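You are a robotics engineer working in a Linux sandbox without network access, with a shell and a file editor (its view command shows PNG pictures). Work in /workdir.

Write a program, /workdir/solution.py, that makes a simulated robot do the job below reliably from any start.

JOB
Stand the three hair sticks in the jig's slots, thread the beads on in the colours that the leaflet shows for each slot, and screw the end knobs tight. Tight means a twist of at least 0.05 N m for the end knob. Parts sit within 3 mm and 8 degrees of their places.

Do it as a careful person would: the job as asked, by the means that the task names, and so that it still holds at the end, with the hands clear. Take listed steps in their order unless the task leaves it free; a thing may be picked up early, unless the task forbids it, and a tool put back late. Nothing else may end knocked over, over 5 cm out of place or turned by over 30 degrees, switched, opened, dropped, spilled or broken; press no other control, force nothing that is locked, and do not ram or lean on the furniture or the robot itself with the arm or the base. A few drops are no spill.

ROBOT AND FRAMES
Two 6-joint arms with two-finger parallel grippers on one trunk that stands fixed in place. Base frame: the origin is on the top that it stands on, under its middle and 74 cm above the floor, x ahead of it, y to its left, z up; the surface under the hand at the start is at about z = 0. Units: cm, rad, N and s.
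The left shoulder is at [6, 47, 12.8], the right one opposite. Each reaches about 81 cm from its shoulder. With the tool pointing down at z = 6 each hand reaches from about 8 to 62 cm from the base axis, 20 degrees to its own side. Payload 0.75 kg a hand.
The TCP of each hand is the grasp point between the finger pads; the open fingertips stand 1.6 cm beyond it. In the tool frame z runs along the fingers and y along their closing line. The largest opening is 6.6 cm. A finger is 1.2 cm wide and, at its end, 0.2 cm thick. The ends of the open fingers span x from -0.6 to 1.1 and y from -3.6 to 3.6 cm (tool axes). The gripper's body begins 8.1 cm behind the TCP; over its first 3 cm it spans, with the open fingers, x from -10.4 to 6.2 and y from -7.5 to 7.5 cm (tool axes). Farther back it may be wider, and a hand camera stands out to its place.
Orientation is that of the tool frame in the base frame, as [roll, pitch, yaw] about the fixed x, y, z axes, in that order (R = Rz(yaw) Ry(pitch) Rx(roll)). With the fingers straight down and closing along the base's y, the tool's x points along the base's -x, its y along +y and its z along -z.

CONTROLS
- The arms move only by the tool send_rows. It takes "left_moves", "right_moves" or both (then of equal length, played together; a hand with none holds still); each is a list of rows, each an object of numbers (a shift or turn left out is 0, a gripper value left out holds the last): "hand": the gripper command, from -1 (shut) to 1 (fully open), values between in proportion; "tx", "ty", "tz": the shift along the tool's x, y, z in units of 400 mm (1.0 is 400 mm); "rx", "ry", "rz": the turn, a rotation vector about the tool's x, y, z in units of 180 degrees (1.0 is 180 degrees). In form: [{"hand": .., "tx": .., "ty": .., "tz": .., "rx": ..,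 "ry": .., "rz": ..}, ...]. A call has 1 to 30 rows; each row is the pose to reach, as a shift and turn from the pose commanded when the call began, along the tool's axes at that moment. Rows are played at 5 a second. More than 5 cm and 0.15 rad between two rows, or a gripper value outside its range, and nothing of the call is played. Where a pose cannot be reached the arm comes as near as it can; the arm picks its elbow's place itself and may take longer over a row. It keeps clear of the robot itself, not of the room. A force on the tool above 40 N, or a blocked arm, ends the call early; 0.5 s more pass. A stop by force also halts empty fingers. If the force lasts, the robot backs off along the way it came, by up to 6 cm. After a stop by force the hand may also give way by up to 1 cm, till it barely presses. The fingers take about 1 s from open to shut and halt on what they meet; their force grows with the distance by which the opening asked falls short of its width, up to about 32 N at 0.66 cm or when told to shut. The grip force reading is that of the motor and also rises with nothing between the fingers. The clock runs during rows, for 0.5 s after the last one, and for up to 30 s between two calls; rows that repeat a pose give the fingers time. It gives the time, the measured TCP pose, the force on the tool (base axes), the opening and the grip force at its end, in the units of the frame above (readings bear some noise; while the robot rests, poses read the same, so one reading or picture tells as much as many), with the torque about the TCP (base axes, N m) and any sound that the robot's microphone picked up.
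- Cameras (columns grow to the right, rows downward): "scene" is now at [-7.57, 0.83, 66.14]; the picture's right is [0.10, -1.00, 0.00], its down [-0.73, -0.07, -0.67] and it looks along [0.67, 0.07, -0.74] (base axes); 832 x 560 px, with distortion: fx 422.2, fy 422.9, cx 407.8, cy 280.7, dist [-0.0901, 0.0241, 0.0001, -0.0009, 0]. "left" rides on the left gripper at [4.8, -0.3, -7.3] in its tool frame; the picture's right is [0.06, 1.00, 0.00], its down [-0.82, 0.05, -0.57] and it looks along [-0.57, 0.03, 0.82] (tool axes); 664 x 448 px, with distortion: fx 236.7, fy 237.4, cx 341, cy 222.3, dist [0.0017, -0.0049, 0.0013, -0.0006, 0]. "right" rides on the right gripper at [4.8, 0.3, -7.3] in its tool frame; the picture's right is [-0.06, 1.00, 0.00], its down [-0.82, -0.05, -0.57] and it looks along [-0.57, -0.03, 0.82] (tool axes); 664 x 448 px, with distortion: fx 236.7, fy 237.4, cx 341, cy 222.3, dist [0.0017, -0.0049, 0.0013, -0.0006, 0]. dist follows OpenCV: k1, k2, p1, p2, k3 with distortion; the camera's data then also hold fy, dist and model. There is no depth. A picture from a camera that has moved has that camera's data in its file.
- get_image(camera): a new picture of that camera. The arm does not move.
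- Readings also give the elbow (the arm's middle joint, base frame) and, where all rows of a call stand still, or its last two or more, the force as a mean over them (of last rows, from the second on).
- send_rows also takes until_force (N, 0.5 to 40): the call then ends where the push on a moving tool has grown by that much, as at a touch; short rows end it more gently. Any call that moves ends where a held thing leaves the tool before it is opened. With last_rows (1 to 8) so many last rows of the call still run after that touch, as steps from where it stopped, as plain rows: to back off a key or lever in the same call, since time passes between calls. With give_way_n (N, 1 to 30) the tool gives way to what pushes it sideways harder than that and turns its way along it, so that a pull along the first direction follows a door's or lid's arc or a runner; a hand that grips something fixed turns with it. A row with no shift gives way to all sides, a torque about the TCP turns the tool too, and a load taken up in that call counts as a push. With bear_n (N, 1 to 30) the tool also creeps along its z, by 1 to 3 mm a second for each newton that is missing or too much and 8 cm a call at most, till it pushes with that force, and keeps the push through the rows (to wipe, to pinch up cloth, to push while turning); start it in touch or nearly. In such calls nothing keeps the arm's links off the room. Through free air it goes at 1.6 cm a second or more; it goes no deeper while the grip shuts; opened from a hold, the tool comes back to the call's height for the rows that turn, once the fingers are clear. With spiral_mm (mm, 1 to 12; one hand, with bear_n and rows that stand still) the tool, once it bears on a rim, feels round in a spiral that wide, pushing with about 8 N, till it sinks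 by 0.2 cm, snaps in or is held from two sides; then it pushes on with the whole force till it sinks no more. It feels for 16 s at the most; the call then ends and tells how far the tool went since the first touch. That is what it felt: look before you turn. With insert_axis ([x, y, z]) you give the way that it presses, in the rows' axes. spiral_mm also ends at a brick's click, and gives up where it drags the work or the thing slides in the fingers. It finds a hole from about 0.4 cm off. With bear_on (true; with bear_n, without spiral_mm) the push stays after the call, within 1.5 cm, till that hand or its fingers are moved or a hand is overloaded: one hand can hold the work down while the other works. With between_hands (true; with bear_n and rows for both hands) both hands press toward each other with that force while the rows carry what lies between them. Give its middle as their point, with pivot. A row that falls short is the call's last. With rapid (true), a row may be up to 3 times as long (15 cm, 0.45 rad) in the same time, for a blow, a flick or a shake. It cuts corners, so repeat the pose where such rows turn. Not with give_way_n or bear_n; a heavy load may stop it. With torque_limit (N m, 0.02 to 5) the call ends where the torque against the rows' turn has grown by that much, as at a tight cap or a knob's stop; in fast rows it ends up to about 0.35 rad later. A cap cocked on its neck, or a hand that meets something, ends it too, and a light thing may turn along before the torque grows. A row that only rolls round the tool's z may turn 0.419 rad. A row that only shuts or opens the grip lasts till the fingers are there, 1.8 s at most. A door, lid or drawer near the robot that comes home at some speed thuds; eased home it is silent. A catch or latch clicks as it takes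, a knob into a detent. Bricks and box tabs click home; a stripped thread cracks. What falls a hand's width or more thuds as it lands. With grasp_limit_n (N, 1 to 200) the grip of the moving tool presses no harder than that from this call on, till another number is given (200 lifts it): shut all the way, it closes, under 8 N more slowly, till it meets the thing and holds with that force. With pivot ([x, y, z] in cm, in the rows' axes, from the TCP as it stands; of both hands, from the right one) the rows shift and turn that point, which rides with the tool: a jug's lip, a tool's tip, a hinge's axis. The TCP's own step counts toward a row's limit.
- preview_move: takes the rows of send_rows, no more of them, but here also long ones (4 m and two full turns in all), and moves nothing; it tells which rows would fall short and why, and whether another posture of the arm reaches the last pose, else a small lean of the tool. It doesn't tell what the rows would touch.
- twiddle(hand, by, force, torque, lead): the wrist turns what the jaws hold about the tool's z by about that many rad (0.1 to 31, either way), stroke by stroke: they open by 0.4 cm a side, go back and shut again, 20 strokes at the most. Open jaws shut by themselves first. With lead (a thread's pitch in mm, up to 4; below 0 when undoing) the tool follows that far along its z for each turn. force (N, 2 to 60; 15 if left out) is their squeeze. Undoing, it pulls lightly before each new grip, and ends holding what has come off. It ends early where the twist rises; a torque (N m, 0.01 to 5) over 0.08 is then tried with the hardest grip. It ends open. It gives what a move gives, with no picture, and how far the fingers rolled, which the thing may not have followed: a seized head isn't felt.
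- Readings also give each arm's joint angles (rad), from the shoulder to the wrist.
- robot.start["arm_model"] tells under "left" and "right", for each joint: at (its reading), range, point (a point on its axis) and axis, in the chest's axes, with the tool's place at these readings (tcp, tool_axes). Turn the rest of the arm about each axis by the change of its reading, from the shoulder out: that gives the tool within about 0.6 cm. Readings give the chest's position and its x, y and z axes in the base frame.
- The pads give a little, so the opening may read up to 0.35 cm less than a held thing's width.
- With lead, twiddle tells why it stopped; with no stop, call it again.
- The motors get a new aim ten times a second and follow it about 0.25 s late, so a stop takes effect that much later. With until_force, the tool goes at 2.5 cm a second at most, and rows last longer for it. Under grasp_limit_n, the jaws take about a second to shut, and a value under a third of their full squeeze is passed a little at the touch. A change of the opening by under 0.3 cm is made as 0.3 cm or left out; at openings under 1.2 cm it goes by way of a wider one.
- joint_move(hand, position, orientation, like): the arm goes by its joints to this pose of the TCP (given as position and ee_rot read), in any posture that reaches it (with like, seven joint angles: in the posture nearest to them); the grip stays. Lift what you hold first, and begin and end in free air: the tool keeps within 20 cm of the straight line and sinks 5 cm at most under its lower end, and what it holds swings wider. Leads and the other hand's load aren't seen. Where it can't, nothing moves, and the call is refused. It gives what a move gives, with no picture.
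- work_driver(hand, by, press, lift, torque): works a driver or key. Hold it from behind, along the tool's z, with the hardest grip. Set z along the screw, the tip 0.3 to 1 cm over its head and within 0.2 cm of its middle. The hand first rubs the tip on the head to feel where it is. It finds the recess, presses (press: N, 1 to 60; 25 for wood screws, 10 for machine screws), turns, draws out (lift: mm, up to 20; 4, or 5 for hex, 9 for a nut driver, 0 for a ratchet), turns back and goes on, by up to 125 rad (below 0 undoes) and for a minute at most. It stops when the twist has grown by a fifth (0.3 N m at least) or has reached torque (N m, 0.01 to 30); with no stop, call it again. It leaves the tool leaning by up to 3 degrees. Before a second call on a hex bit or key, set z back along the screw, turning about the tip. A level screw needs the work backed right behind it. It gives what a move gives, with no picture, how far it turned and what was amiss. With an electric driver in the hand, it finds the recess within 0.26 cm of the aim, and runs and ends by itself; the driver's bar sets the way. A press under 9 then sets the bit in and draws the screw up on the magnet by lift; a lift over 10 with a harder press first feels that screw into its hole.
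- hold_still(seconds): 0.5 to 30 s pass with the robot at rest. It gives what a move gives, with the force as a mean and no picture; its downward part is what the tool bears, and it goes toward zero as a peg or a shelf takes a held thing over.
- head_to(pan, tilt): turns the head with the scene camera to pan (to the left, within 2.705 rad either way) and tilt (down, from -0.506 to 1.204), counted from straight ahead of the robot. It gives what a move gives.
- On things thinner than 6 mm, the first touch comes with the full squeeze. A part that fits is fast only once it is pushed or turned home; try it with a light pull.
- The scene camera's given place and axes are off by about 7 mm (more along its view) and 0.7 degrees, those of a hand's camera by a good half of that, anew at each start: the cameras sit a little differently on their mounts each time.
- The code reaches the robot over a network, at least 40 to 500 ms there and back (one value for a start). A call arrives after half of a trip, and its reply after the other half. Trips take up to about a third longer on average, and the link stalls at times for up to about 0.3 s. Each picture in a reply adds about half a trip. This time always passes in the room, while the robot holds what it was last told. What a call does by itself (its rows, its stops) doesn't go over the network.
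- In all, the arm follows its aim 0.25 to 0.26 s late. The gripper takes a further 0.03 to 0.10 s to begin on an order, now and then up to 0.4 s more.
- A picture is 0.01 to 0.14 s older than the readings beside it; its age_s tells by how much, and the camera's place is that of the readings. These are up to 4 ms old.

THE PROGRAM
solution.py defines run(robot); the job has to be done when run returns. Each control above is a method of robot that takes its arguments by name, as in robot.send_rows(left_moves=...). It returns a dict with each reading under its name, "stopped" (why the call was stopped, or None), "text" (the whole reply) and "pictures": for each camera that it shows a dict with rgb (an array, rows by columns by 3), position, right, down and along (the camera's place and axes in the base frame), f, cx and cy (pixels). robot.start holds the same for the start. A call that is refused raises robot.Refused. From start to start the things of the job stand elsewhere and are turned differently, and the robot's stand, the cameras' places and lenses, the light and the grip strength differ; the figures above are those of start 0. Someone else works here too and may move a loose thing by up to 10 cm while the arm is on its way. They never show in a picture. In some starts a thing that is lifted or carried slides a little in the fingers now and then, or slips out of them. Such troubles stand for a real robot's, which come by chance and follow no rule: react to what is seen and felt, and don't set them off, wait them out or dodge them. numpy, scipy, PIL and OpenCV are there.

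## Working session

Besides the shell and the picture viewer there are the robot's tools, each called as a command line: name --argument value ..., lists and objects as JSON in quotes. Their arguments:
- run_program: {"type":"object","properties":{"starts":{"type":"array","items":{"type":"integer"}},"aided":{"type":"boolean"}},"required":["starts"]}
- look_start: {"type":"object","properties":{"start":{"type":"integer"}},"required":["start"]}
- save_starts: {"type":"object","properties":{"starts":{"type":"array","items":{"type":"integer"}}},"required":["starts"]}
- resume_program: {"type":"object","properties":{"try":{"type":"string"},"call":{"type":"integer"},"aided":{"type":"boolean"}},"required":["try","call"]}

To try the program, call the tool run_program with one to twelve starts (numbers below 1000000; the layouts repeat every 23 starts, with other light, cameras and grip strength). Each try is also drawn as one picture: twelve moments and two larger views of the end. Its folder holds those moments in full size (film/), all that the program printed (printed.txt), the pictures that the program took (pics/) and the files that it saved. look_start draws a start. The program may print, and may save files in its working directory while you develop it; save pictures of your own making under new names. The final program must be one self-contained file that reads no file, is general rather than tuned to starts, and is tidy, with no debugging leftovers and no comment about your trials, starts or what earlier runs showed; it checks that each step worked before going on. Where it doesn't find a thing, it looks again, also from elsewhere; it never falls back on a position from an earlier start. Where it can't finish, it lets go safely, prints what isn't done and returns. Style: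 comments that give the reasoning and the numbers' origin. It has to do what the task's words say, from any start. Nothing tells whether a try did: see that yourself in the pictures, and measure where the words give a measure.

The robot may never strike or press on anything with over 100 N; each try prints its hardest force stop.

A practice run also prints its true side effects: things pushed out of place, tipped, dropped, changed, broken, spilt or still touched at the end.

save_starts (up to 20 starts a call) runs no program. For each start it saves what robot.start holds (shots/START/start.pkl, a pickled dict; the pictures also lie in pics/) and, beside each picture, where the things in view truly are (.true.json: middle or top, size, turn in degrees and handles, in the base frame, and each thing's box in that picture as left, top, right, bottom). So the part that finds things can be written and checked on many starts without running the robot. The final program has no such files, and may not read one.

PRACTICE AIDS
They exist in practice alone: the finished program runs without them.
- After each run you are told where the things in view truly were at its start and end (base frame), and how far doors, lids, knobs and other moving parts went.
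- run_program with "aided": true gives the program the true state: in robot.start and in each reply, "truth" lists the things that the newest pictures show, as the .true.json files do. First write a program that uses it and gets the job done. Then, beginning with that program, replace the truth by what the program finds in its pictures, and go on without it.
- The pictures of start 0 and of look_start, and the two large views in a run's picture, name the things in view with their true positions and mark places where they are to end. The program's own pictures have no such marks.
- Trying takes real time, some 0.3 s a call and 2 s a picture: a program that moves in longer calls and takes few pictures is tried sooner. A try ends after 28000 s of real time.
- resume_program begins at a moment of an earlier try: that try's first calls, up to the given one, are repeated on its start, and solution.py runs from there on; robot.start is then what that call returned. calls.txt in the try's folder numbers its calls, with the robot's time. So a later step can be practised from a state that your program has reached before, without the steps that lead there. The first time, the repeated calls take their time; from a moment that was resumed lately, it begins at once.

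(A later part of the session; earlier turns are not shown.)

```bash
cd /workdir; cat src/s1_geom.py src/s2_view.py src/s3_arm.py
```

```text
import itertools

import cv2
import numpy as np
from scipy import ndimage
from scipy.optimize import least_squares
from scipy.spatial import ConvexHull
from scipy.spatial.transform import Rotation

cv2.setNumThreads(1)


class Trouble(Exception):
    """A step did not work out; the text says which."""


class Lost(Trouble):
    """A thing was not found by the widest search, so trying again is of no use."""


# ---------------------------------------------------------------- geometry
# Lengths are in cm and angles in rad. A pose is a 4 x 4 matrix.

UP = np.array([0.0, 0.0, 1.0])
FINGERS_DOWN = np.diag([-1.0, 1.0, -1.0])


def turn(vector):
    return cv2.Rodrigues(np.asarray(vector, float))[0]


def turn_vector(matrix):
    return Rotation.from_matrix(matrix[:3, :3]).as_rotvec()


def pose(rotation=np.eye(3), position=(0, 0, 0)):
    result = np.eye(4)
    result[:3, :3], result[:3, 3] = rotation, position
    return result


def inverse(frame):
    return pose(frame[:3, :3].T, -frame[:3, :3].T @ frame[:3, 3])


def apply(frame, points):
    return np.asarray(points, float) @ frame[:3, :3].T + frame[:3, 3]


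def nudge(six):
    """The pose for a shift (first three numbers) and a turn vector (last three)."""
    return pose(turn(six[3:6]), six[:3])


def six_of(frame):
    return np.r_[frame[:3, 3], turn_vector(frame)]


def flat(x, y, yaw, z=0.0):
    return pose(turn([0, 0, yaw]), (x, y, z))


def moved(frame, shift):
    return pose(frame[:3, :3], frame[:3, 3] + shift)


def pointing_down(position, yaw=0.0, tilt=0.0):
    """A tool pose with the fingers down; tilt swings their tips away from the camera's side."""
    return pose(turn([0, 0, yaw]) @ turn([0, -tilt, 0]) @ FINGERS_DOWN, position)


def norm(vectors):
    return np.linalg.norm(vectors, axis=-1)


def unit(vectors):
    vectors = np.asarray(vectors, float)
    return vectors / (norm(vectors)[..., None] + 1e-12)


def swing(source, target):
    """The shortest turn that takes one direction to another."""
    axis = np.cross(unit(source), unit(target))
    return turn(unit(axis) * np.arctan2(norm(axis), unit(source) @ unit(target)))


def wrap(angle, period=2 * np.pi):
    return (angle + period / 2) % period - period / 2


def around(point, radius):
    return point[0] - radius, point[0] + radius, point[1] - radius, point[1] + radius


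def level_shifts(reach, step):
    return np.array(list(itertools.product(*[np.arange(-reach, reach, step)] * 2, [0])))


def heading(vector):
    return np.arctan2(vector[1], vector[0])


# ---------------------------------------------------------------- pictures and edge fitting

STEP = 0.5      # px between the samples of a profile across an edge
RANDOM = np.random.default_rng(0)


def sample(image, pixels):
    grid = np.asarray(pixels, np.float32).reshape(len(pixels), -1, 2)
    values = cv2.remap(image, grid[..., 0], grid[..., 1], cv2.INTER_LINEAR, borderMode=cv2.BORDER_REPLICATE)
    return values.reshape(np.shape(pixels)[:-1] + image.shape[2:])


class View:
    """A picture with its lens. camera is its best known pose, free marks what no finger hides."""

    def __init__(self, picture):
        self.image = np.asarray(picture["rgb"], np.float32)
        self.focal = np.array([picture["f"], picture.get("fy", picture["f"])])
        self.centre = np.array([picture["cx"], picture["cy"]])
        self.distortion = np.array(picture.get("dist", np.zeros(5)), float)
        axes = np.transpose([picture["right"], picture["down"], picture["along"]])
        self.camera = pose(Rotation.from_matrix(axes).as_matrix(), picture["position"])
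        self.free = np.pad(np.ones(np.subtract(self.image.shape[:2], 4), np.uint8), 2)

    def project(self, points, frame=None):
        """Pixels of points; frame is their pose in the camera (default: they are in the base frame)."""
        points = apply(inverse(self.camera) if frame is None else frame, points)
        x, y = np.moveaxis(points[..., :2] / np.maximum(points[..., 2:], 0.3), -1, 0)
        k1, k2, p1, p2, k3 = self.distortion
        r = np.minimum(x * x + y * y, 4)
        scale = 1 + r * (k1 + r * (k2 + r * k3))
        return np.stack([x * scale + 2 * p1 * x * y + p2 * (r + 2 * x * x),
                         y * scale + 2 * p2 * x * y + p1 * (r + 2 * y * y)], -1) * self.focal + self.centre

    def ray(self, pixel):
        """The direction of a pixel in the camera's axes."""
        lens = np.array([[self.focal[0], 0, self.centre[0]], [0, self.focal[1], self.centre[1]], [0, 0, 1]])
        return unit(np.r_[cv2.undistortPoints(np.reshape(pixel, (1, 1, 2)).astype(float), lens,
                                              self.distortion).ravel(), 1])

    def on_level(self, pixel, z):
        ray = self.camera[:3, :3] @ self.ray(pixel)
        return self.camera[:3, 3] + ray * (z - self.camera[2, 3]) / ray[2]

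    def shows(self, pixels):
        return sample(self.free, np.clip(pixels, -9, 9999)) > 0

    def profiles(self, pixels, normals, reach):
        """Offsets along the normals, the colours there, and how fast these change."""
        offsets = np.arange(-int(reach / STEP) - 4, int(reach / STEP) + 5) * STEP
        line = pixels[:, None] + offsets[:, None] * normals[:, None]
        along = normals[:, None, ::-1] * [-1, 1]
        colours = sum(sample(self.image, line + k * along) for k in (-1, 0, 1)) / 3
        return offsets[1:-1], colours[:, 1:-1], norm(colours[:, 2:] - colours[:, :-2])


def contrast(view, pixels, normals):
    """0 to 1: how much the colour changes across an edge. The root evens out light and shade."""
    change = norm(np.sqrt(sample(view.image, pixels + normals) + 8) - np.sqrt(sample(view.image, pixels - normals) + 8))
    return change / (change + 1)


def nearest_edges(offsets, strength, reach):
    """Each profile's best edge near offset 0, to a fraction of a pixel, and its strength."""
    peak = strength >= ndimage.maximum_filter1d(strength, 3, axis=1)
    best = np.clip((peak * np.sqrt(strength) * np.exp(-0.5 * (offsets / reach) ** 2)).argmax(1), 2, len(offsets) - 3)
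    around = np.take_along_axis(strength, best[:, None] + np.arange(-2, 3), 1)
    weights = np.maximum(around - 0.4 * around[:, 2:3], 0) + 1e-6
    return offsets[best] + STEP * (weights @ np.arange(-2, 3)) / weights.sum(1), around[:, 2]


def along_lines(view, frame, starts, ends, spacing):
    """Points about spacing px apart on straight edges, with their pixels and normals."""
    starts, ends = np.asarray(starts, float), np.asarray(ends, float)
    run = view.project(ends, frame) - view.project(starts, frame)
    length = np.r_[0, np.cumsum(np.minimum(norm(run), 600))]
    at = np.arange(spacing / 2, length[-1], spacing)
    edge = np.searchsorted(length, at) - 1
    share = (at - length[edge]) / np.diff(length)[edge]
    points = starts[edge] + (ends - starts)[edge] * share[:, None]
    return points, view.project(points, frame), unit(run[edge, ::-1] * [1, -1])


def pixel_motion(view, frame, points, normals):
    """How far each point moves along its normal for each of the six motions of the frame."""
    still = view.project(points, frame)
    return np.stack([((view.project(points, frame @ nudge(motion)) - still) * normals).sum(1) / 1e-4
                     for motion in np.eye(6) * 1e-4], 1)


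def search_motion(offsets, evidence, motion, centre, spread):
    """The motion that puts most points on edges: random trials, narrowing down on the best."""
    trials = centre + RANDOM.normal(size=(3000, 6)) * spread
    rows = np.arange(len(evidence))
    for blur in (2.5, 2, 1.5, 1, 0.7, 0.5):
        smooth = ndimage.gaussian_filter1d(evidence, blur / STEP, axis=1, mode="constant")
        smooth[:, [0, -1]] = 0
        index = np.clip((trials @ motion.T - offsets[0]) / STEP + 0.5, 0, len(offsets) - 1).astype(int)
        score = smooth[rows, index].mean(1) - 0.004 * (((trials - centre) / (spread + 1e-9)) ** 2).sum(1)
        elite = trials[np.argsort(-score)[:40]]
        a, b, c = elite[RANDOM.integers(40, size=(3, 1000))]
        trials = np.vstack([elite, a + 0.5 * (b - c) + 0.02 * RANDOM.normal(size=(1000, 6)) * spread])
    return elite[0]


class Fit:
    """Moves a frame, along its own axes and within spread, till a model's edges lie on the pictures'.

    sights pairs each view with its camera's pose in the frame's parent. edges(view, frame in
    the camera) gives points, pixels and outward normals. Wide reaches are searched, narrow
    ones refined. With pivot, spread is about that pose instead of the frame. support is the
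    share of the points that end on an edge."""

    def __init__(self, edges, sights, frame, spread, reaches=(8, 3, 1.5, 1.5), cue=None, pivot=None):
        self.frame, self.support, self.count = frame, 0.0, 0
        lever = np.eye(4) if pivot is None else inverse(frame) @ pivot
        spread = np.asarray(spread, float) + 1e-6
        for reach in reaches:
            parts = []
            for view, camera in sights:
                local = inverse(camera) @ self.frame
                points, pixels, normals = edges(view, local)
                if len(points):
                    offsets, colours, strength = view.profiles(pixels, normals, reach)
                    parts.append((points, pixels, normals, strength * (cue(colours) if cue else 1),
                                  pixel_motion(view, local @ lever, apply(inverse(lever), points), normals)))
            if sum(len(part[0]) for part in parts) < 12:
                self.support, self.count = 0.0, 0
                return
            self.points, pixels, self.normals, strength, motion = (np.concatenate(x) for x in zip(*parts))
            back = six_of(inverse(self.frame @ lever) @ frame @ lever)
            if reach > 3:
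                step = search_motion(offsets, strength / (strength + 30), motion, back, spread)
                self.frame = self.frame @ lever @ nudge(step) @ inverse(lever)
                continue
            found, strength = nearest_edges(offsets, strength, reach)
            step = np.zeros(6)
            for scale in (reach, reach / 2, reach / 3, reach / 3):
                # Neighbouring points err together, so one counts as good to 1 px only.
                weights = strength ** 2 / (strength ** 2 + 12 ** 2) / (1 + ((found - motion @ step) / scale) ** 2) ** 2
                self.information = motion.T * weights @ motion + np.diag(spread ** -2)
                step = np.linalg.solve(self.information, motion.T * weights @ found + back / spread ** 2)
            self.frame = self.frame @ lever @ nudge(step) @ inverse(lever)
            self.good = (np.abs(found - motion @ step) < 0.7) & (strength > 8)
            self.pixels = pixels + found[:, None] * self.normals
            self.support, self.count = self.good.mean(), self.good.sum()


# ---------------------------------------------------------------- the arms

JOINTS = [0, 1, 3, 4, 5, 6]     # of the seven readings the third is a joint with no range
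FULL_OPENING = 6.6
WRIST_TO_TCP = 20.1             # from the arm model
LEAST_ELBOW = 0.6               # the elbow is straight at 0.2; nearer to that, poses get touchy
LEAST_WRIST = 0.4               # likewise the wrist, which is straight at 0


class Arm:
    """One arm, driven in joint space so that friction and zero errors can be allowed for."""

    def __init__(self, robot, side):
        self.robot, self.side = robot, side
        model, chest = robot.start["arm_model"][side], np.array(robot.start["chest position"])
        self.model_angles = np.array(model["at"])[JOINTS]
        self.limits = np.array(model["range"])[JOINTS]
        self.points = np.array(model["point"])[JOINTS] + chest
        self.axes = unit(np.array(model["axis"])[JOINTS])
        self.model_tool = pose(Rotation.from_matrix(np.transpose(model["tool_axes"])).as_matrix(),
                               np.array(model["tcp"]) + chest)
        self.shoulder = self.points[1]
        self.zero = np.zeros(6)             # true joint angle minus its reading
        self.shift = np.zeros(3)            # the arm's place relative to where the head saw the jig
        self.mount = np.eye(4)              # the hand camera in the tool frame
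        # Each joint rests short of its command by  offset + friction * (sign of its last motion).
        # Both are tracked by a Kalman filter; the first guesses are typical readings, in mrad.
        self.lag = np.array([[0, 0, 0, 0, 0, 0], [3, 11, 8.5, 10, 3.5, 3]]).T / 1000
        self.lag_cov = np.array([np.diag(v) ** 2 for v in zip([3, 10, 10, 4, 5, 3], [1.5, 4, 3, 4, 2, 1.5])]) / 1e6
        self.read(robot.start)
        self.command, self.in_step = self.q.copy(), False

    # -- kinematics

    def chain(self, q):
        """Joint axes, points on them, and the tool's pose at the true angles q."""
        rotation, shift, axes, points = np.eye(3), np.zeros(3), np.empty((6, 3)), np.empty((6, 3))
        for i in range(6):
            axes[i], points[i] = rotation @ self.axes[i], rotation @ self.points[i] + shift
            step = turn(axes[i] * (q[i] - self.model_angles[i]))
            rotation, shift = step @ rotation, step @ (shift - points[i]) + points[i]
        return axes, points, pose(rotation, shift) @ self.model_tool

    def invert(self, goal, q):
        """Damped Newton steps from q; a turn of 1 rad counts as 20 cm."""
        for _ in range(30):
            axes, points, tool = self.chain(q)
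            error = np.r_[goal[:3, 3] - tool[:3, 3], 20 * turn_vector(goal[:3, :3] @ tool[:3, :3].T)]
            if norm(error) < 1e-3:
                return q, True
            jacobian = np.vstack([np.cross(axes, tool[:3, 3] - points).T, 20 * axes.T])
            step = np.linalg.solve(jacobian.T @ jacobian + 0.01 * np.eye(6), jacobian.T @ error)
            q = q + step * min(1, 0.4 / np.abs(step).max())
        return q, False

    def tool(self, q=None):
        return moved(self.chain((self.q if q is None else q) + self.zero)[2], self.shift)

    def solve(self, goal, near=None):
        """The readings at which the tool is truly at goal (elbow up), or None if out of reach."""
        goal = moved(goal, -self.shift)
        wrist = goal[:3, 3] - WRIST_TO_TCP * goal[:3, 2] - self.shoulder
        if not 12 < norm(wrist) < 60:
            return None
        if near is None:
            bend = 2 * np.arccos(norm(wrist) / 60.6)            # both links are 30.3 long
            lift = np.pi / 2 - np.arcsin(wrist[2] / norm(wrist)) - bend / 2
            sense = np.sign(self.axes[0, 2])                    # the arms are mirror images of each other
            near = np.array([sense * heading(wrist), lift - 0.2, bend + 0.2, 0, 0, 0])
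            in_wrist = Rotation.from_matrix(self.chain(near)[2][:3, :3].T @ goal[:3, :3])
            near[3:] = in_wrist.as_euler("ZYZ") * [sense, 1, sense]
        q, found = self.invert(goal, near + self.zero)
        q = q - self.zero
        inside = np.all(q > self.limits[:, 0] + 0.08) and np.all(q < self.limits[:, 1] - 0.08)
        return q if found and inside and q[2] > LEAST_ELBOW and q[4] > LEAST_WRIST else None

    # -- talking to the robot

    def read(self, reply):
        """The pose is read more finely than the angles, so the angles are refined from it."""
        self.reply = reply
        tool = pose(Rotation.from_euler("xyz", reply[self.side + "_ee_rot"]).as_matrix(),
                    reply[self.side + "_position"])
        self.q = self.invert(tool, np.array(reply[self.side + "_joint angles"])[JOINTS])[0]
        self.width = reply[self.side + "_gripper_width"]
        self.squeeze = reply[self.side + "_grasp_force"]

    def get_in_step(self):
        """Rows count from the commanded pose, which is not reported; an absolute move fixes it."""
        self.command = self.q + self.lag[:, 0]
        tool = self.chain(self.command)[2]
        self.read(self.robot.joint_move(
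            hand=self.side, position=tool[:3, 3].tolist(), like=np.insert(self.command, 2, 0).tolist(),
            orientation=Rotation.from_matrix(tool[:3, :3]).as_euler("xyz").tolist()))
        self.in_step = True

    def send(self, commands, opening=None, **options):
        """Plays joint commands as rows, 30 to a call. Returns False if a torque_limit ended them."""
        for first in range(0, len(commands), 30):
            origin, rows = inverse(self.chain(self.command)[2]), []
            for q in commands[first:first + 30]:
                row = six_of(origin @ self.chain(q)[2]) / [40, 40, 40, np.pi, np.pi, np.pi]
                rows.append(dict(zip(("tx", "ty", "tz", "rx", "ry", "rz"), row.tolist())))
                if opening is not None:
                    rows[-1]["hand"] = float(2 * opening / FULL_OPENING - 1)
            self.read(self.robot.send_rows(**{self.side + "_moves": rows}, **options))
            self.command = q
            stopped = self.reply["stopped"]
            if stopped:                         # after a stop the measured pose is the commanded one
                self.command, self.in_step = self.q.copy(), False
                if "torque_limit" in options and "torque" in stopped:
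                    return False
                raise Trouble(stopped.split(";")[0])
        return True

    def follow(self, path, speed=3.0, free=True, **options):
        """Runs through joint readings at up to speed cm a row, easing in and out.

        In free air the lag that is left at the end trains the friction model."""
        path = np.vstack([self.q, path])
        tools = [self.tool(q) for q in path]
        steps = [six_of(inverse(a) @ b) for a, b in zip(tools, tools[1:])]
        rows = np.r_[0, np.cumsum([max(norm(s[:3]) / speed, norm(s[3:]) / min(0.11, speed / 12), 1e-6)
                                   for s in steps])]
        pace = np.ones(int(np.ceil(rows[-1])) + 1)
        pace[0], pace[-1] = 0.6, 0.4
        commands, last, run = [], self.q, np.zeros(6)
        for at in np.cumsum(pace) * rows[-1] / pace.sum():
            q = np.array([np.interp(at, rows, path[:, j]) for j in range(6)])
            run = np.where((q - last) * run > 0, run + q - last, q - last)
            commands.append(q + self.lag[:, 0] + self.lag[:, 1] * np.clip(run / 0.001, -1, 1))
            last = q
        self.send(commands + commands[-1:], **options)
        if free and np.abs(self.command - self.q - self.lag[:, 0]).max() > 0.07:        # friction makes up to 0.03
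            self.command, self.in_step = self.q.copy(), False
            raise Trouble(f"the {self.side} arm fell short")
        travel = norm((self.q - path[0])[:5])
        # The offsets come from gravity, so they drift as the posture changes, most in the big joints.
        self.lag_cov[:, 0, 0] += (np.array([5, 40, 40, 5, 20, 3]) / 1000 * travel) ** 2 + 3e-4 ** 2
        for j in range(6):
            if free and min(abs(run[j]), np.abs(self.q[j] - path[:, j]).max()) > 0.002:
                seen = np.array([1, np.sign(run[j])])
                gain = self.lag_cov[j] @ seen / (seen @ self.lag_cov[j] @ seen + 0.002 ** 2)
                self.lag[j] += gain * (self.command[j] - self.q[j] - seen @ self.lag[j])
                self.lag_cov[j] -= np.outer(gain, seen @ self.lag_cov[j])

    def straight(self, goal, q=None):
        """Joint readings along the straight line to goal, or None if it leaves the reach."""
        q = self.q if q is None else q
        start, path = self.tool(q), []
        six = six_of(inverse(start) @ goal)
        count = int(max(norm(six[:3]) / 1.5, norm(six[3:]) / 0.15)) + 1
        for k in range(1, count + 1):
            q = self.solve(start @ nudge(six * k / count), q)
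            if q is None:
                return None
            path.append(q)
        return path

    def go(self, goal, **options):
        path = self.straight(goal)
        if path is None:
            raise Trouble(f"the {self.side} hand cannot reach {goal[:3, 3].round(1)}")
        self.follow(path, **options)

    def miss(self, goal):
        """Where the tool is relative to goal, along goal's axes."""
        return (inverse(goal) @ self.tool())[:3, 3]

    def reach(self, goal, tolerance, speed=0.6):
        """A move in free air that is repeated while friction leaves it short."""
        for _ in range(4):
            self.go(goal, speed=speed)
            if np.all(np.abs(self.miss(goal)) < tolerance):
                break

    def grip(self, opening, **options):
        self.send([self.command] * 2, opening, **options)

    def holds(self, width=None):
        """The pads give, so the opening reads up to 0.35 less than the width between them."""
        return self.squeeze > 3 and (self.width > 0.2 if width is None else -0.35 < self.width - width < 0.12)

    def relax(self):
        """Takes the allowance for friction out of the command, so the tool presses on nothing."""
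        self.send([self.q + self.lag[:, 0]] * 2)

    def roll(self, angle, step, **options):
        """Turns only the last joint, to a reading. Returns False if a torque_limit ended it."""
        angles = np.linspace(self.command[5], angle, int(abs(angle - self.command[5]) / step) + 2)
        return self.send([np.r_[self.command[:5], a] for a in np.r_[angles[1:], angle]], **options)
```

```bash
cd /workdir; cat src/s4_models.py src/s4b_find.py src/s5_calib.py
```

```text
# ---------------------------------------------------------------- what the things look like
# Sizes were measured in calibrated pictures of the kit and of the hand.

PLATE = np.array([4.15, 9.44, 1.33])        # the jig's plate: half depth, half length, top
BLOCK = np.array([1.59, 8.18, 5.6])         # the block on it
SLOTS = (5.8, 0.0, -5.8)                    # y of slots 1, 2 and 3, marked by as many red dots
DOTS = np.array([(-2.89, y, PLATE[2]) for y in (5.8, 0.45, -0.45, -4.9, -5.8, -6.7)])
FINGERTIP = 1.6                             # beyond the TCP


def ring(radius, z, count=32, phase=0.0):
    angle = phase + np.arange(count) * 2 * np.pi / count
    return np.c_[radius * np.cos(angle), radius * np.sin(angle), np.full(count, z)]


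def rectangle(x, y, z):
    return np.array([(-x, -y, z), (x, -y, z), (x, y, z), (-x, y, z)])


def select(keep, *arrays):
    return tuple(array[keep] for array in arrays)


def finger_corners(opening, side):
    """Near and far corner of a fingertip, its inner edge's far end, and its outer edge's two ends."""
    corners = np.array([(0.79, 0, FINGERTIP), (-0.19, 0, FINGERTIP), (-2.62, 0.68, -5),
                        (0.79, 0.2, FINGERTIP), (1.61, 1.97, -2.5)])
    return (corners + [0, opening / 2, 0]) * [1, side, 1]


def finger_edges(opening):
    def edges(view, frame):
        starts, ends = [], []
        for side in (-1, 1):
            near, far, inner, tip, outer = finger_corners(opening, side)
            for a, b, share in ((near, far, 0.85), (far, inner, 0.6), (tip, outer, 0.7)):
                starts.append(a + 0.1 * (b - a))
                ends.append(a + share * (b - a))
        return along_lines(view, frame, starts, ends, 3)
    return edges


def mask_fingers(view, mount, opening):
    """Blanks each finger and the round boss at its root."""
    root = np.array([(2, 2.3, -5), (2, 0.7, -5.5), (-3.2, 0.8, -6.5), (-3.2, 4, -7.5), (2.5, 4, -7.5)])
    boss = np.vstack([ring(1.1, y, 12)[:, [0, 2, 1]] + [1.85, 0, -5.45] for y in (0.7, 2.6)])
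    for side in (-1, 1):
        base, bulge = ((cloud + [0, opening / 2, 0]) * [1, side, 1] for cloud in (root, boss))
        for cloud in (np.vstack([finger_corners(opening, side), base]), bulge):
            hull = cv2.convexHull(np.round(view.project(cloud, inverse(mount))).astype(np.int32))
            cv2.fillConvexPoly(view.free, hull, 0)
    view.free = cv2.erode(view.free, np.ones((3, 3), np.uint8))


def jig_edges(view, frame):
    """The jig's clean edges: where a side face shows, the edge above it is too faint to use."""
    eye = inverse(frame)[:3, 3]
    facing = np.array([-eye[1], eye[0], eye[1], -eye[0]])
    loops = [(rectangle(*PLATE), facing < PLATE[[1, 0, 1, 0]]),
             (rectangle(*BLOCK), facing < BLOCK[[1, 0, 1, 0]] - 0.5),
             (rectangle(*BLOCK[:2], PLATE[2]), facing > BLOCK[[1, 0, 1, 0]] + 2)]
    starts = np.vstack([loop[use] for loop, use in loops])
    ends = np.vstack([np.roll(loop, -1, 0)[use] for loop, use in loops])
    spacing = 1300 / norm(eye) / 15
    dots = [ring(0.286, 0, 12) + dot for dot in DOTS]
    parts = (along_lines(view, frame, starts, ends, spacing),
             along_lines(view, frame, np.vstack(dots), np.vstack([np.roll(d, -1, 0) for d in dots]), spacing / 2))
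    points, pixels, normals = (np.concatenate(x) for x in zip(*parts))
    towards = eye - points + 1e-9
    low, high = ((BLOCK - 0.03) * [-1, -1, 0] - points) / towards, (BLOCK - 0.03 - points) / towards
    behind_block = np.maximum(np.minimum(low, high).max(1), 0) < np.maximum(low, high).min(1)
    clear = view.shows(pixels + 2 * normals) & view.shows(pixels - 2 * normals)
    return select(~behind_block & clear, points, pixels, normals)


def from_above(view, z, box, cell):
    """The picture redrawn on the level z over box (x0, x1, y0, y1), and where it is seen."""
    x, y = np.meshgrid(np.arange(box[0], box[1], cell), np.arange(box[2], box[3], cell), indexing="ij")
    points = apply(inverse(view.camera), np.stack([x, y, np.full_like(x, z)], -1))
    pixels = view.project(points, np.eye(4))
    return sample(view.image, pixels), view.shows(pixels) & (norm(points[..., :2]) < 2 * points[..., 2])


def blurred(image, sigma):
    return cv2.GaussianBlur(np.float32(image), (0, 0), sigma)


def shifted(image, cells):
    return cv2.warpAffine(image, np.float32([[1, 0, -cells[1]], [0, 1, -cells[0]]]), image.shape[1::-1])


def find_jig(view, box, yaws):
    """Looks for the six red dots together with the three dark slots. Gives a score to 1 and a pose."""
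    cell = 0.15
    plate, seen = from_above(view, PLATE[2], box, cell)
    red = blurred(np.log((plate[..., 0] + 20) / (plate[..., 1] + 20)), 1.3)
    red = np.float32(np.clip(cv2.morphologyEx(red, cv2.MORPH_TOPHAT, np.ones((9, 9))) / 0.3, 0, 1) * seen)
    block, seen = from_above(view, BLOCK[2], box, cell)
    dark = cv2.morphologyEx(blurred(np.log(block[..., 0] + 20), 1.5), cv2.MORPH_BLACKHAT, np.ones((11, 11)))
    dark = cv2.dilate(np.float32(np.clip(dark / 0.5, 0, 1) * seen), np.ones((7, 7)))
    near_red, best = cv2.dilate(red, np.ones((3, 3))), (-1, None)
    for yaw in yaws:
        rotation = turn([0, 0, yaw]) / cell
        dots = [shifted(near_red, rotation @ dot) for dot in DOTS]
        slots = [shifted(dark, rotation @ [0, y, 0]) for y in SLOTS]
        gaps = np.max([shifted(red, rotation @ [DOTS[0, 0], y, 0]) for y in (-3, 3, 4.5, 7.1)], 0)
        score = blurred((np.mean(dots, 0) + np.min(dots, 0) + np.mean(slots, 0) + np.min(slots, 0)) / 4 - gaps / 2, 1)
        i, j = np.unravel_index(score.argmax(), score.shape)
        if score[i, j] > best[0]:
            best = score[i, j], flat(box[0] + i * cell, box[2] + j * cell, yaw)
    return best


def solid_edges(pieces, rims=(), spacing=2.0, held=False):
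    """Edges of a thing made of convex pieces (point clouds, nearest first) and of rims on it.

    A rim is (loop, how many of the pieces can hide it). Fingers lie behind what they hold."""
    def edges(view, frame):
        parts, hulls = [], []

        def add(loop, hiders):
            points, pixels, normals = along_lines(view, frame, loop, np.roll(loop, -1, 0), spacing)
            keep = np.all((pixels > 3) & (pixels < np.subtract(view.image.shape[1::-1], 4)), 1)
            if not held and len(points):
                keep &= view.shows(pixels)
            for hull in hiders:
                outward = unit((np.roll(hull, -1, 0) - hull)[:, ::-1] * [1, -1])
                keep &= (pixels @ outward.T - (hull * outward).sum(1)).max(1) > 1
            parts.append(select(keep, points, pixels, normals))

        for cloud in pieces:
            pixels = view.project(cloud, frame)
            order = cv2.convexHull(np.float32(pixels), returnPoints=False).ravel()
            add(cloud[order], hulls)
            hulls.append(pixels[order])
        for loop, hiders in rims:
            add(loop, hulls[:hiders])
        return tuple(np.concatenate(x) for x in zip(*parts))
    return edges


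def lathe(*profile):
    return np.vstack([ring(radius, z) for radius, z in profile])


# A hair stick has its origin at the blade's point, z along it and y across the flat blade.
COLLAR = 9.7                                # the middle of the brass collar, which is 1 cm high
STICK_LENGTH = 15.5
BRASS_WORK = [lathe((0.19, 14.93), (0.19, 15.36), (0.08, STICK_LENGTH)),
              lathe((0.182, 10.2), (0.182, 14.93)), lathe((0.58, 9.2), (0.58, 10.2))]
SECTION = np.vstack([rectangle(0.15, 0.35, 0), rectangle(0.1, 0.4, 0)])          # its edges are bevelled
BLADE = np.vstack([rectangle(0.05, 0.08, 0), SECTION + UP, SECTION + 9.2 * UP])
COLLAR_RIM = [(ring(0.58, 10.2), 2)]
RACK_PITCH, RACK_FLOOR, RACK_TOP = 4.75, 0.8, 4.85
SHEET = np.array([42.4, 30.2])              # a leaflet's card; it leans back by 30 degrees
MAT_BLUE = np.array([0.8, 1.0, 1.2])        # the mat's mean red and blue against its green


def white_balance(view, jig):
    """Gains that take out a camera's colour cast, judged by the blue mat round the jig."""
    x, y = jig[:2, 3]
    top, seen = from_above(view, 0, (x - 14, x + 13, y - 24, y + 24), 0.5)
    colour = np.median(top[seen & (top[..., 2] > 1.1 * top[..., 0])], 0)
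    return np.float32(MAT_BLUE * colour[1] / colour)


def brassiness(colours):
    """0 to 1: brass holds far less blue than even wood in shadow."""
    return np.clip((np.log((colours[..., 0] + colours[..., 1] + 12) / (2 * colours[..., 2] + 12)) - 0.75) / 0.4, 0, 1)


def brass_inside(colours):
    return 0.1 + np.roll(ndimage.uniform_filter1d(brassiness(colours), 5, axis=1), 4, 1)


def find_rack(view, box):
    """Three brass collars in a row, each with its pin above and its dark blade below."""
    cell = 0.15

    def level(z, measure, slack):
        image, seen = from_above(view, z, box, cell)
        return cv2.dilate(blurred(measure(image) * seen, 1.2), np.ones((slack, slack)))

    def darkness(image):
        return np.clip(1.6 - image.max(2) / 90, 0, 1)

    collar = level(RACK_FLOOR + COLLAR, brassiness, 3)
    stick = collar * (1 + np.mean([level(z, brassiness, 5) for z in (13, 14, 15)], 0)
                      + np.mean([level(z, darkness, 5) for z in (6.5, 7.5, 8.5)], 0)) / 3
    best = -1, None
    for yaw in np.radians(range(-90, 90, 2)):
        step = turn([0, 0, yaw])[:, 0] * RACK_PITCH / cell
        three = [shifted(np.float32(stick), k * step) for k in (-1, 0, 1)]
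        score = blurred(np.min(three, 0) + np.mean(three, 0), 1.5) / 2
        i, j = np.unravel_index(score.argmax(), score.shape)
        if score[i, j] > best[0]:
            best = score[i, j], flat(box[0] + i * cell, box[2] + j * cell, yaw)
    return best


def on_sheet(across, up):
    """Points of a leaflet in its frame, from cm to the reader's right of its middle and cm up it."""
    across, up = np.broadcast_arrays(across, up)
    return np.stack([up * np.sin(np.pi / 6), -across, up * np.cos(np.pi / 6)], -1)


def sheet_edges(view, frame):
    corners = on_sheet(np.array([-1, 1, 1, -1]) * SHEET[0] / 2, np.array([0, 0, 1, 1]) * SHEET[1])
    points, pixels, normals = along_lines(view, frame, np.roll(corners, -1, 0), corners, 4)
    return select(view.shows(pixels), points, pixels, normals)


def paper_inside(colours):
    white = colours.min(2)
    return np.clip((np.roll(white, 5, 1) - np.roll(white, -5, 1)) / 25, 0, 1)


def find_leaflet(view, near):
    fit = Fit(sheet_edges, [(view, view.camera)], near, [2, 3, 0, 0, 0, 0.05], (30, 12, 5, 3), paper_inside)
    return Fit(sheet_edges, [(view, view.camera)], fit.frame, [0.3] * 3 + [0.01] * 3, (3, 2, 1.5), paper_inside)


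def prism(sides, radius, bevel, corner):
    """A bead with flat sides, one of them facing y, with bevelled edges and cut corners."""
    return np.array([turn([0, 0, 2 * np.pi * k / sides]) @ (sign * (r * np.tan(np.pi / sides) - corner), r, z)
                     for r, z in ((radius - bevel, -0.6), (radius, bevel - 0.6), (radius, 0.6 - bevel), (radius - bevel, 0.6))
                     for k in range(sides) for sign in (-1, 1)])


# Beads and knobs have z along the hole and their origin 0.6 above the foot, half a bead's height.
BEAD = 1.2
BARREL = lathe((0.55, -0.6), (0.77, -0.45), (0.81, -0.25), (0.81, 0.25), (0.77, 0.45), (0.55, 0.6))
KNOB = lathe((0.62, -0.6), (0.72, -0.5), (0.72, 0.27), (0.64, 0.5), (0.48, 0.7), (0.25, 0.85), (0.05, 0.9))
# For each kind: its outline, its width between the fingers and the number of its flat sides.
SHAPES = {"white": (BARREL, 1.6, 0), "pink": (BARREL, 1.6, 0), "yellow": (BARREL, 1.6, 0),
          "green": (prism(4, 0.725, 0.095, 0.125), 1.4, 4), "blue": (prism(6, 0.76, 0.075, 0), 1.5, 6),
          "knob": (KNOB, 1.4, 0)}


class Part:
    """A bead or a knob. frame is in the base frame, or in the tool's while the part is held."""

    def __init__(self, kind, frame, score=1.0):
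        self.kind, self.frame, self.score = kind, frame, score
        self.sure, self.failures = False, 0

    outline = property(lambda self: SHAPES[self.kind][0])
    sides = property(lambda self: SHAPES[self.kind][2])
    place = property(lambda self: self.frame[:3, 3])
    upright = property(lambda self: self.frame[2, 2] > 0.7)

    @property
    def width(self):
        """Between the fingers; a six-sided bead that lies on its side is taken by its corners."""
        return SHAPES[self.kind][1] / (np.cos(np.pi / 6) if self.sides == 6 and not self.upright else 1)

    def edges(self, held=False):
        def visible(view, frame):
            eye = unit(inverse(frame)[:3, 3])
            end = np.sign(eye[2])
            holed = abs(eye[2]) > 0.55 and (self.kind != "knob" or end < 0)
            return solid_edges([self.outline], [(ring(0.258, 0.46 * end), 0)] * int(holed), 1.5, held)(view, frame)
        return visible


# ---------------------------------------------------------------- finding beads and knobs

WORK_AREA, CELL = (-4, 63, -27, 57), 0.2
# Each kind's log(red / green) and log(blue / green) after white balance, and how much they vary.
HUES = {"white": (0.01, -0.06, 0.07, 0.10), "pink": (0.58, 0.2, 0.2, 0.13), "yellow": (0.13, -0.85, 0.08, 0.3),
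        "knob": (0.27, -0.8, 0.08, 0.28), "green": (-0.6, -0.52, 0.2, 0.16), "blue": (-0.4, 0.5, 0.13, 0.09)}


def tones(colours):
    """Two measures of hue, which light and shade change little, and one of brightness."""
    red, green, blue = np.moveaxis(np.log(colours + 8), -1, 0)
    return np.stack([red - green, blue - green, 0.5 * np.log(colours.mean(-1) + 8)], -1)


def likeness(tone, kind):
    hue = HUES[kind]
    return np.exp(-0.25 * (((tone[..., :2] - hue[:2]) / hue[2:]) ** 2).sum(-1))


def open_table(view, tall_things, z, area):
    """The picture redrawn on the level z, and where nothing known hides that level."""
    top, seen = from_above(view, z, area, CELL)
    eye, seen = view.camera[:3, 3], np.uint8(seen)
    for cloud in tall_things:
        shadow = eye[:2] + (cloud[:, :2] - eye[:2]) * (eye[2] - z) / np.maximum(eye[2] - cloud[:, 2:], 2)
        cv2.fillConvexPoly(seen, cv2.convexHull(np.int32((shadow - area[::2])[:, ::-1] / CELL)), 0)
    return top, seen


def part_scores(view, tall_things, area):
    """For each kind a map of spots of its colour and size, and a map of how well the view shows them."""
    top, seen = open_table(view, tall_things, 0.8, area)
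    eye, corner = view.camera[:3, 3], np.array(area[::2])
    cells = np.stack(np.indices(seen.shape, np.float32), -1)
    slant = (cells * CELL + corner - eye[:2]) / (eye[2] - 0.8)
    tone = tones(blurred(top, 0.6))

    def at(offset):
        return sample(tone, (cells + offset / CELL)[..., ::-1])

    # Rings inside, just outside and well outside a bead's outline, which a slanted view draws out.
    inner, outer, far = (np.array([at(radius * way + share * slant * (unit(slant) @ way)[..., None])
                                   for way in ring(1, 0, 12)[:, :2]])
                         for radius, share in ((0.5, 0.2), (1.08, 0.65), (1.7, 0.65)))
    hue_gap, light_gap = norm((inner - outer)[..., :2]), np.maximum(inner - outer, 0)[..., 2]
    # One side in twelve may match its background by chance. White stands out by its brightness too.
    coloured, white = (np.clip(np.partition(gap, 1, axis=0)[1] / 0.2 - 0.25, 0, 1)
                       for gap in (hue_gap, np.hypot(hue_gap, light_gap)))
    overflow = np.median(norm((outer - far)[..., :2]), 0) / (np.median(norm((inner - far)[..., :2]), 0) + 0.05)
    own = np.median(inner, 0)
    hole = np.clip((own - at(0.3 * slant))[..., 2] / 0.08, 0, 1)
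    cues = {"white": white, "yellow": coloured * (0.7 + 0.3 * hole), "knob": coloured * (1 - 0.4 * hole)}
    scores = [cues.get(kind, coloured) * likeness(own, kind) * np.clip(2 - 4 * overflow, 0, 1) for kind in HUES]
    pixels_per_cm = view.focal[0] / eye[2] / (1 + norm(slant) ** 2)
    return np.float32(scores), cv2.erode(seen, np.ones((9, 9))) * np.clip(pixels_per_cm - 2.5, 0, 7)


def find_parts(views, tall_things, area):
    """Parts on which the views agree, the surest first."""
    total, weight = 0, 0
    for view in views:
        scores, quality = part_scores(view, tall_things, area)
        total = total + np.array([cv2.dilate(score, np.ones((3, 3))) for score in scores]) * quality
        weight = weight + quality
    total, parts = np.array([blurred(score / (weight + 0.5), 1.2) for score in total]), []
    while total.max() > 0.25:
        kind, i, j = np.unravel_index(total.argmax(), total.shape)
        parts.append(Part(list(HUES)[kind], flat(area[0] + i * CELL, area[2] + j * CELL, 0, BEAD / 2), total.max()))
        total[:, max(i - 7, 0):i + 8, max(j - 7, 0):j + 8] = 0
    return parts


# ---------------------------------------------------------------- calibration

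def fit_mount(arm, view):
    """Finds the camera's true place on the hand from the fingers' edges (stated error: 4 mm, 0.4 deg)."""
    given = inverse(arm.chain(arm.q)[2]) @ view.camera

    def beside_dark(colours):
        return ndimage.minimum_filter1d(colours.max(2), 7, axis=1) < 90

    fit = Fit(finger_edges(arm.width), [(view, given)], np.eye(4), [0.45] * 3 + [0.003] * 3,
              (35, 8, 3, 1.5), beside_dark)
    arm.mount = inverse(fit.frame) @ given
    return fit.support > 0.85


def lock_on_jig(view, jig, spread, tries=3):
    """Fits the jig from a rough pose; spread is (cm across the view, cm along it, rad)."""
    for _ in range(tries):
        pivot = pose(swing(UP, view.camera[:3, 3] - jig[:3, 3]), jig[:3, 3] + 3 * UP)
        reach = np.clip(3 * spread[0] * view.focal[0] / norm(view.camera[:3, 3] - jig[:3, 3]), 6, 20)
        fit = Fit(jig_edges, [(view, view.camera)], jig, np.repeat(spread, (2, 1, 3)), (reach, 5, 3, 1.5), pivot=pivot)
        if fit.support > 0.8 and fit.count > 90:
            return fit
    return None


def search_jig(view, near):
    """With the joints' zeros still unknown the camera may be some cm off, also in height."""
    given, (x, y), found = view.camera, near[:2, 3], []
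    for lift in (0, -1.2, 1.2, -2.4, 2.4, -3.6, 3.6):
        view.camera = moved(given, lift * UP)
        score, jig = find_jig(view, (x - 14, x + 14, y - 16, y + 16), heading(near[:, 0]) + np.radians(range(-12, 13, 3)))
        found.append((score, moved(jig, -lift * UP)))
    view.camera = given
    for _, jig in sorted(found, key=lambda item: -item[0])[:3]:
        fit = lock_on_jig(view, jig, (0.3, 1.0, 0.05))
        if fit:
            return fit
    return None


class Calibration:
    """Works out an arm's joint zeros from its camera's views of the jig."""

    # Spreads of the joint zeros (stated: 2 to 6 deg at the hand), of the arm's place (the head
    # camera's error) and of what the fingers' edges leave open about the camera's place.
    SPREAD = np.r_[[0.035] * 6, 1.5, 1.5, 0.05, [0.05] * 3, [0.006] * 3]

    def __init__(self, arm, jig):
        self.arm, self.jig, self.mount = arm, jig, arm.mount
        self.values, self.sightings = np.zeros(15), []

    def add(self, view):
        fit = lock_on_jig(view, self.jig, (0.5, 0.7, 0.02) if len(self.sightings) > 2 else (1, 1, 0.04))
        fit = fit or search_jig(view, self.jig)
        if fit:
            fit = Fit(jig_edges, [(view, view.camera)], fit.frame, [2] * 3 + [0.05] * 3, (1.5, 1.5))
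            # No posture fits the model better than about half a millimetre and 0.15 deg.
            covariance = np.linalg.inv(fit.information) / 4 + np.diag([0.06] * 3 + [0.003] * 3) ** 2
            root = np.linalg.cholesky(np.linalg.inv(covariance)).T
            self.sightings.append((view.q, inverse(view.camera) @ fit.frame, root))
            self.solve()
        return bool(fit)

    def use(self, values):
        tips = pose(position=(0, 0, FINGERTIP))
        self.arm.zero, self.arm.shift = values[:6], values[6:9]
        self.arm.mount = tips @ nudge(values[9:]) @ inverse(tips) @ self.mount

    def errors(self, values):
        self.use(values)
        arm, errors = self.arm, [values / self.SPREAD]
        for q, seen, root in self.sightings:
            errors.append(root @ six_of(inverse(arm.tool(q) @ arm.mount @ seen) @ self.jig))
        return np.concatenate(errors)

    def solve(self):
        self.values = least_squares(self.errors, self.values, x_scale=self.SPREAD, loss="soft_l1",
                                    f_scale=2, max_nfev=12).x
        misfit = norm(self.errors(self.values)[15:].reshape(-1, 6))
        if len(misfit) > 4 and misfit.max() > 8:        # a view that locked on the wrong edges
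            del self.sightings[misfit.argmax()]
            self.solve()
```

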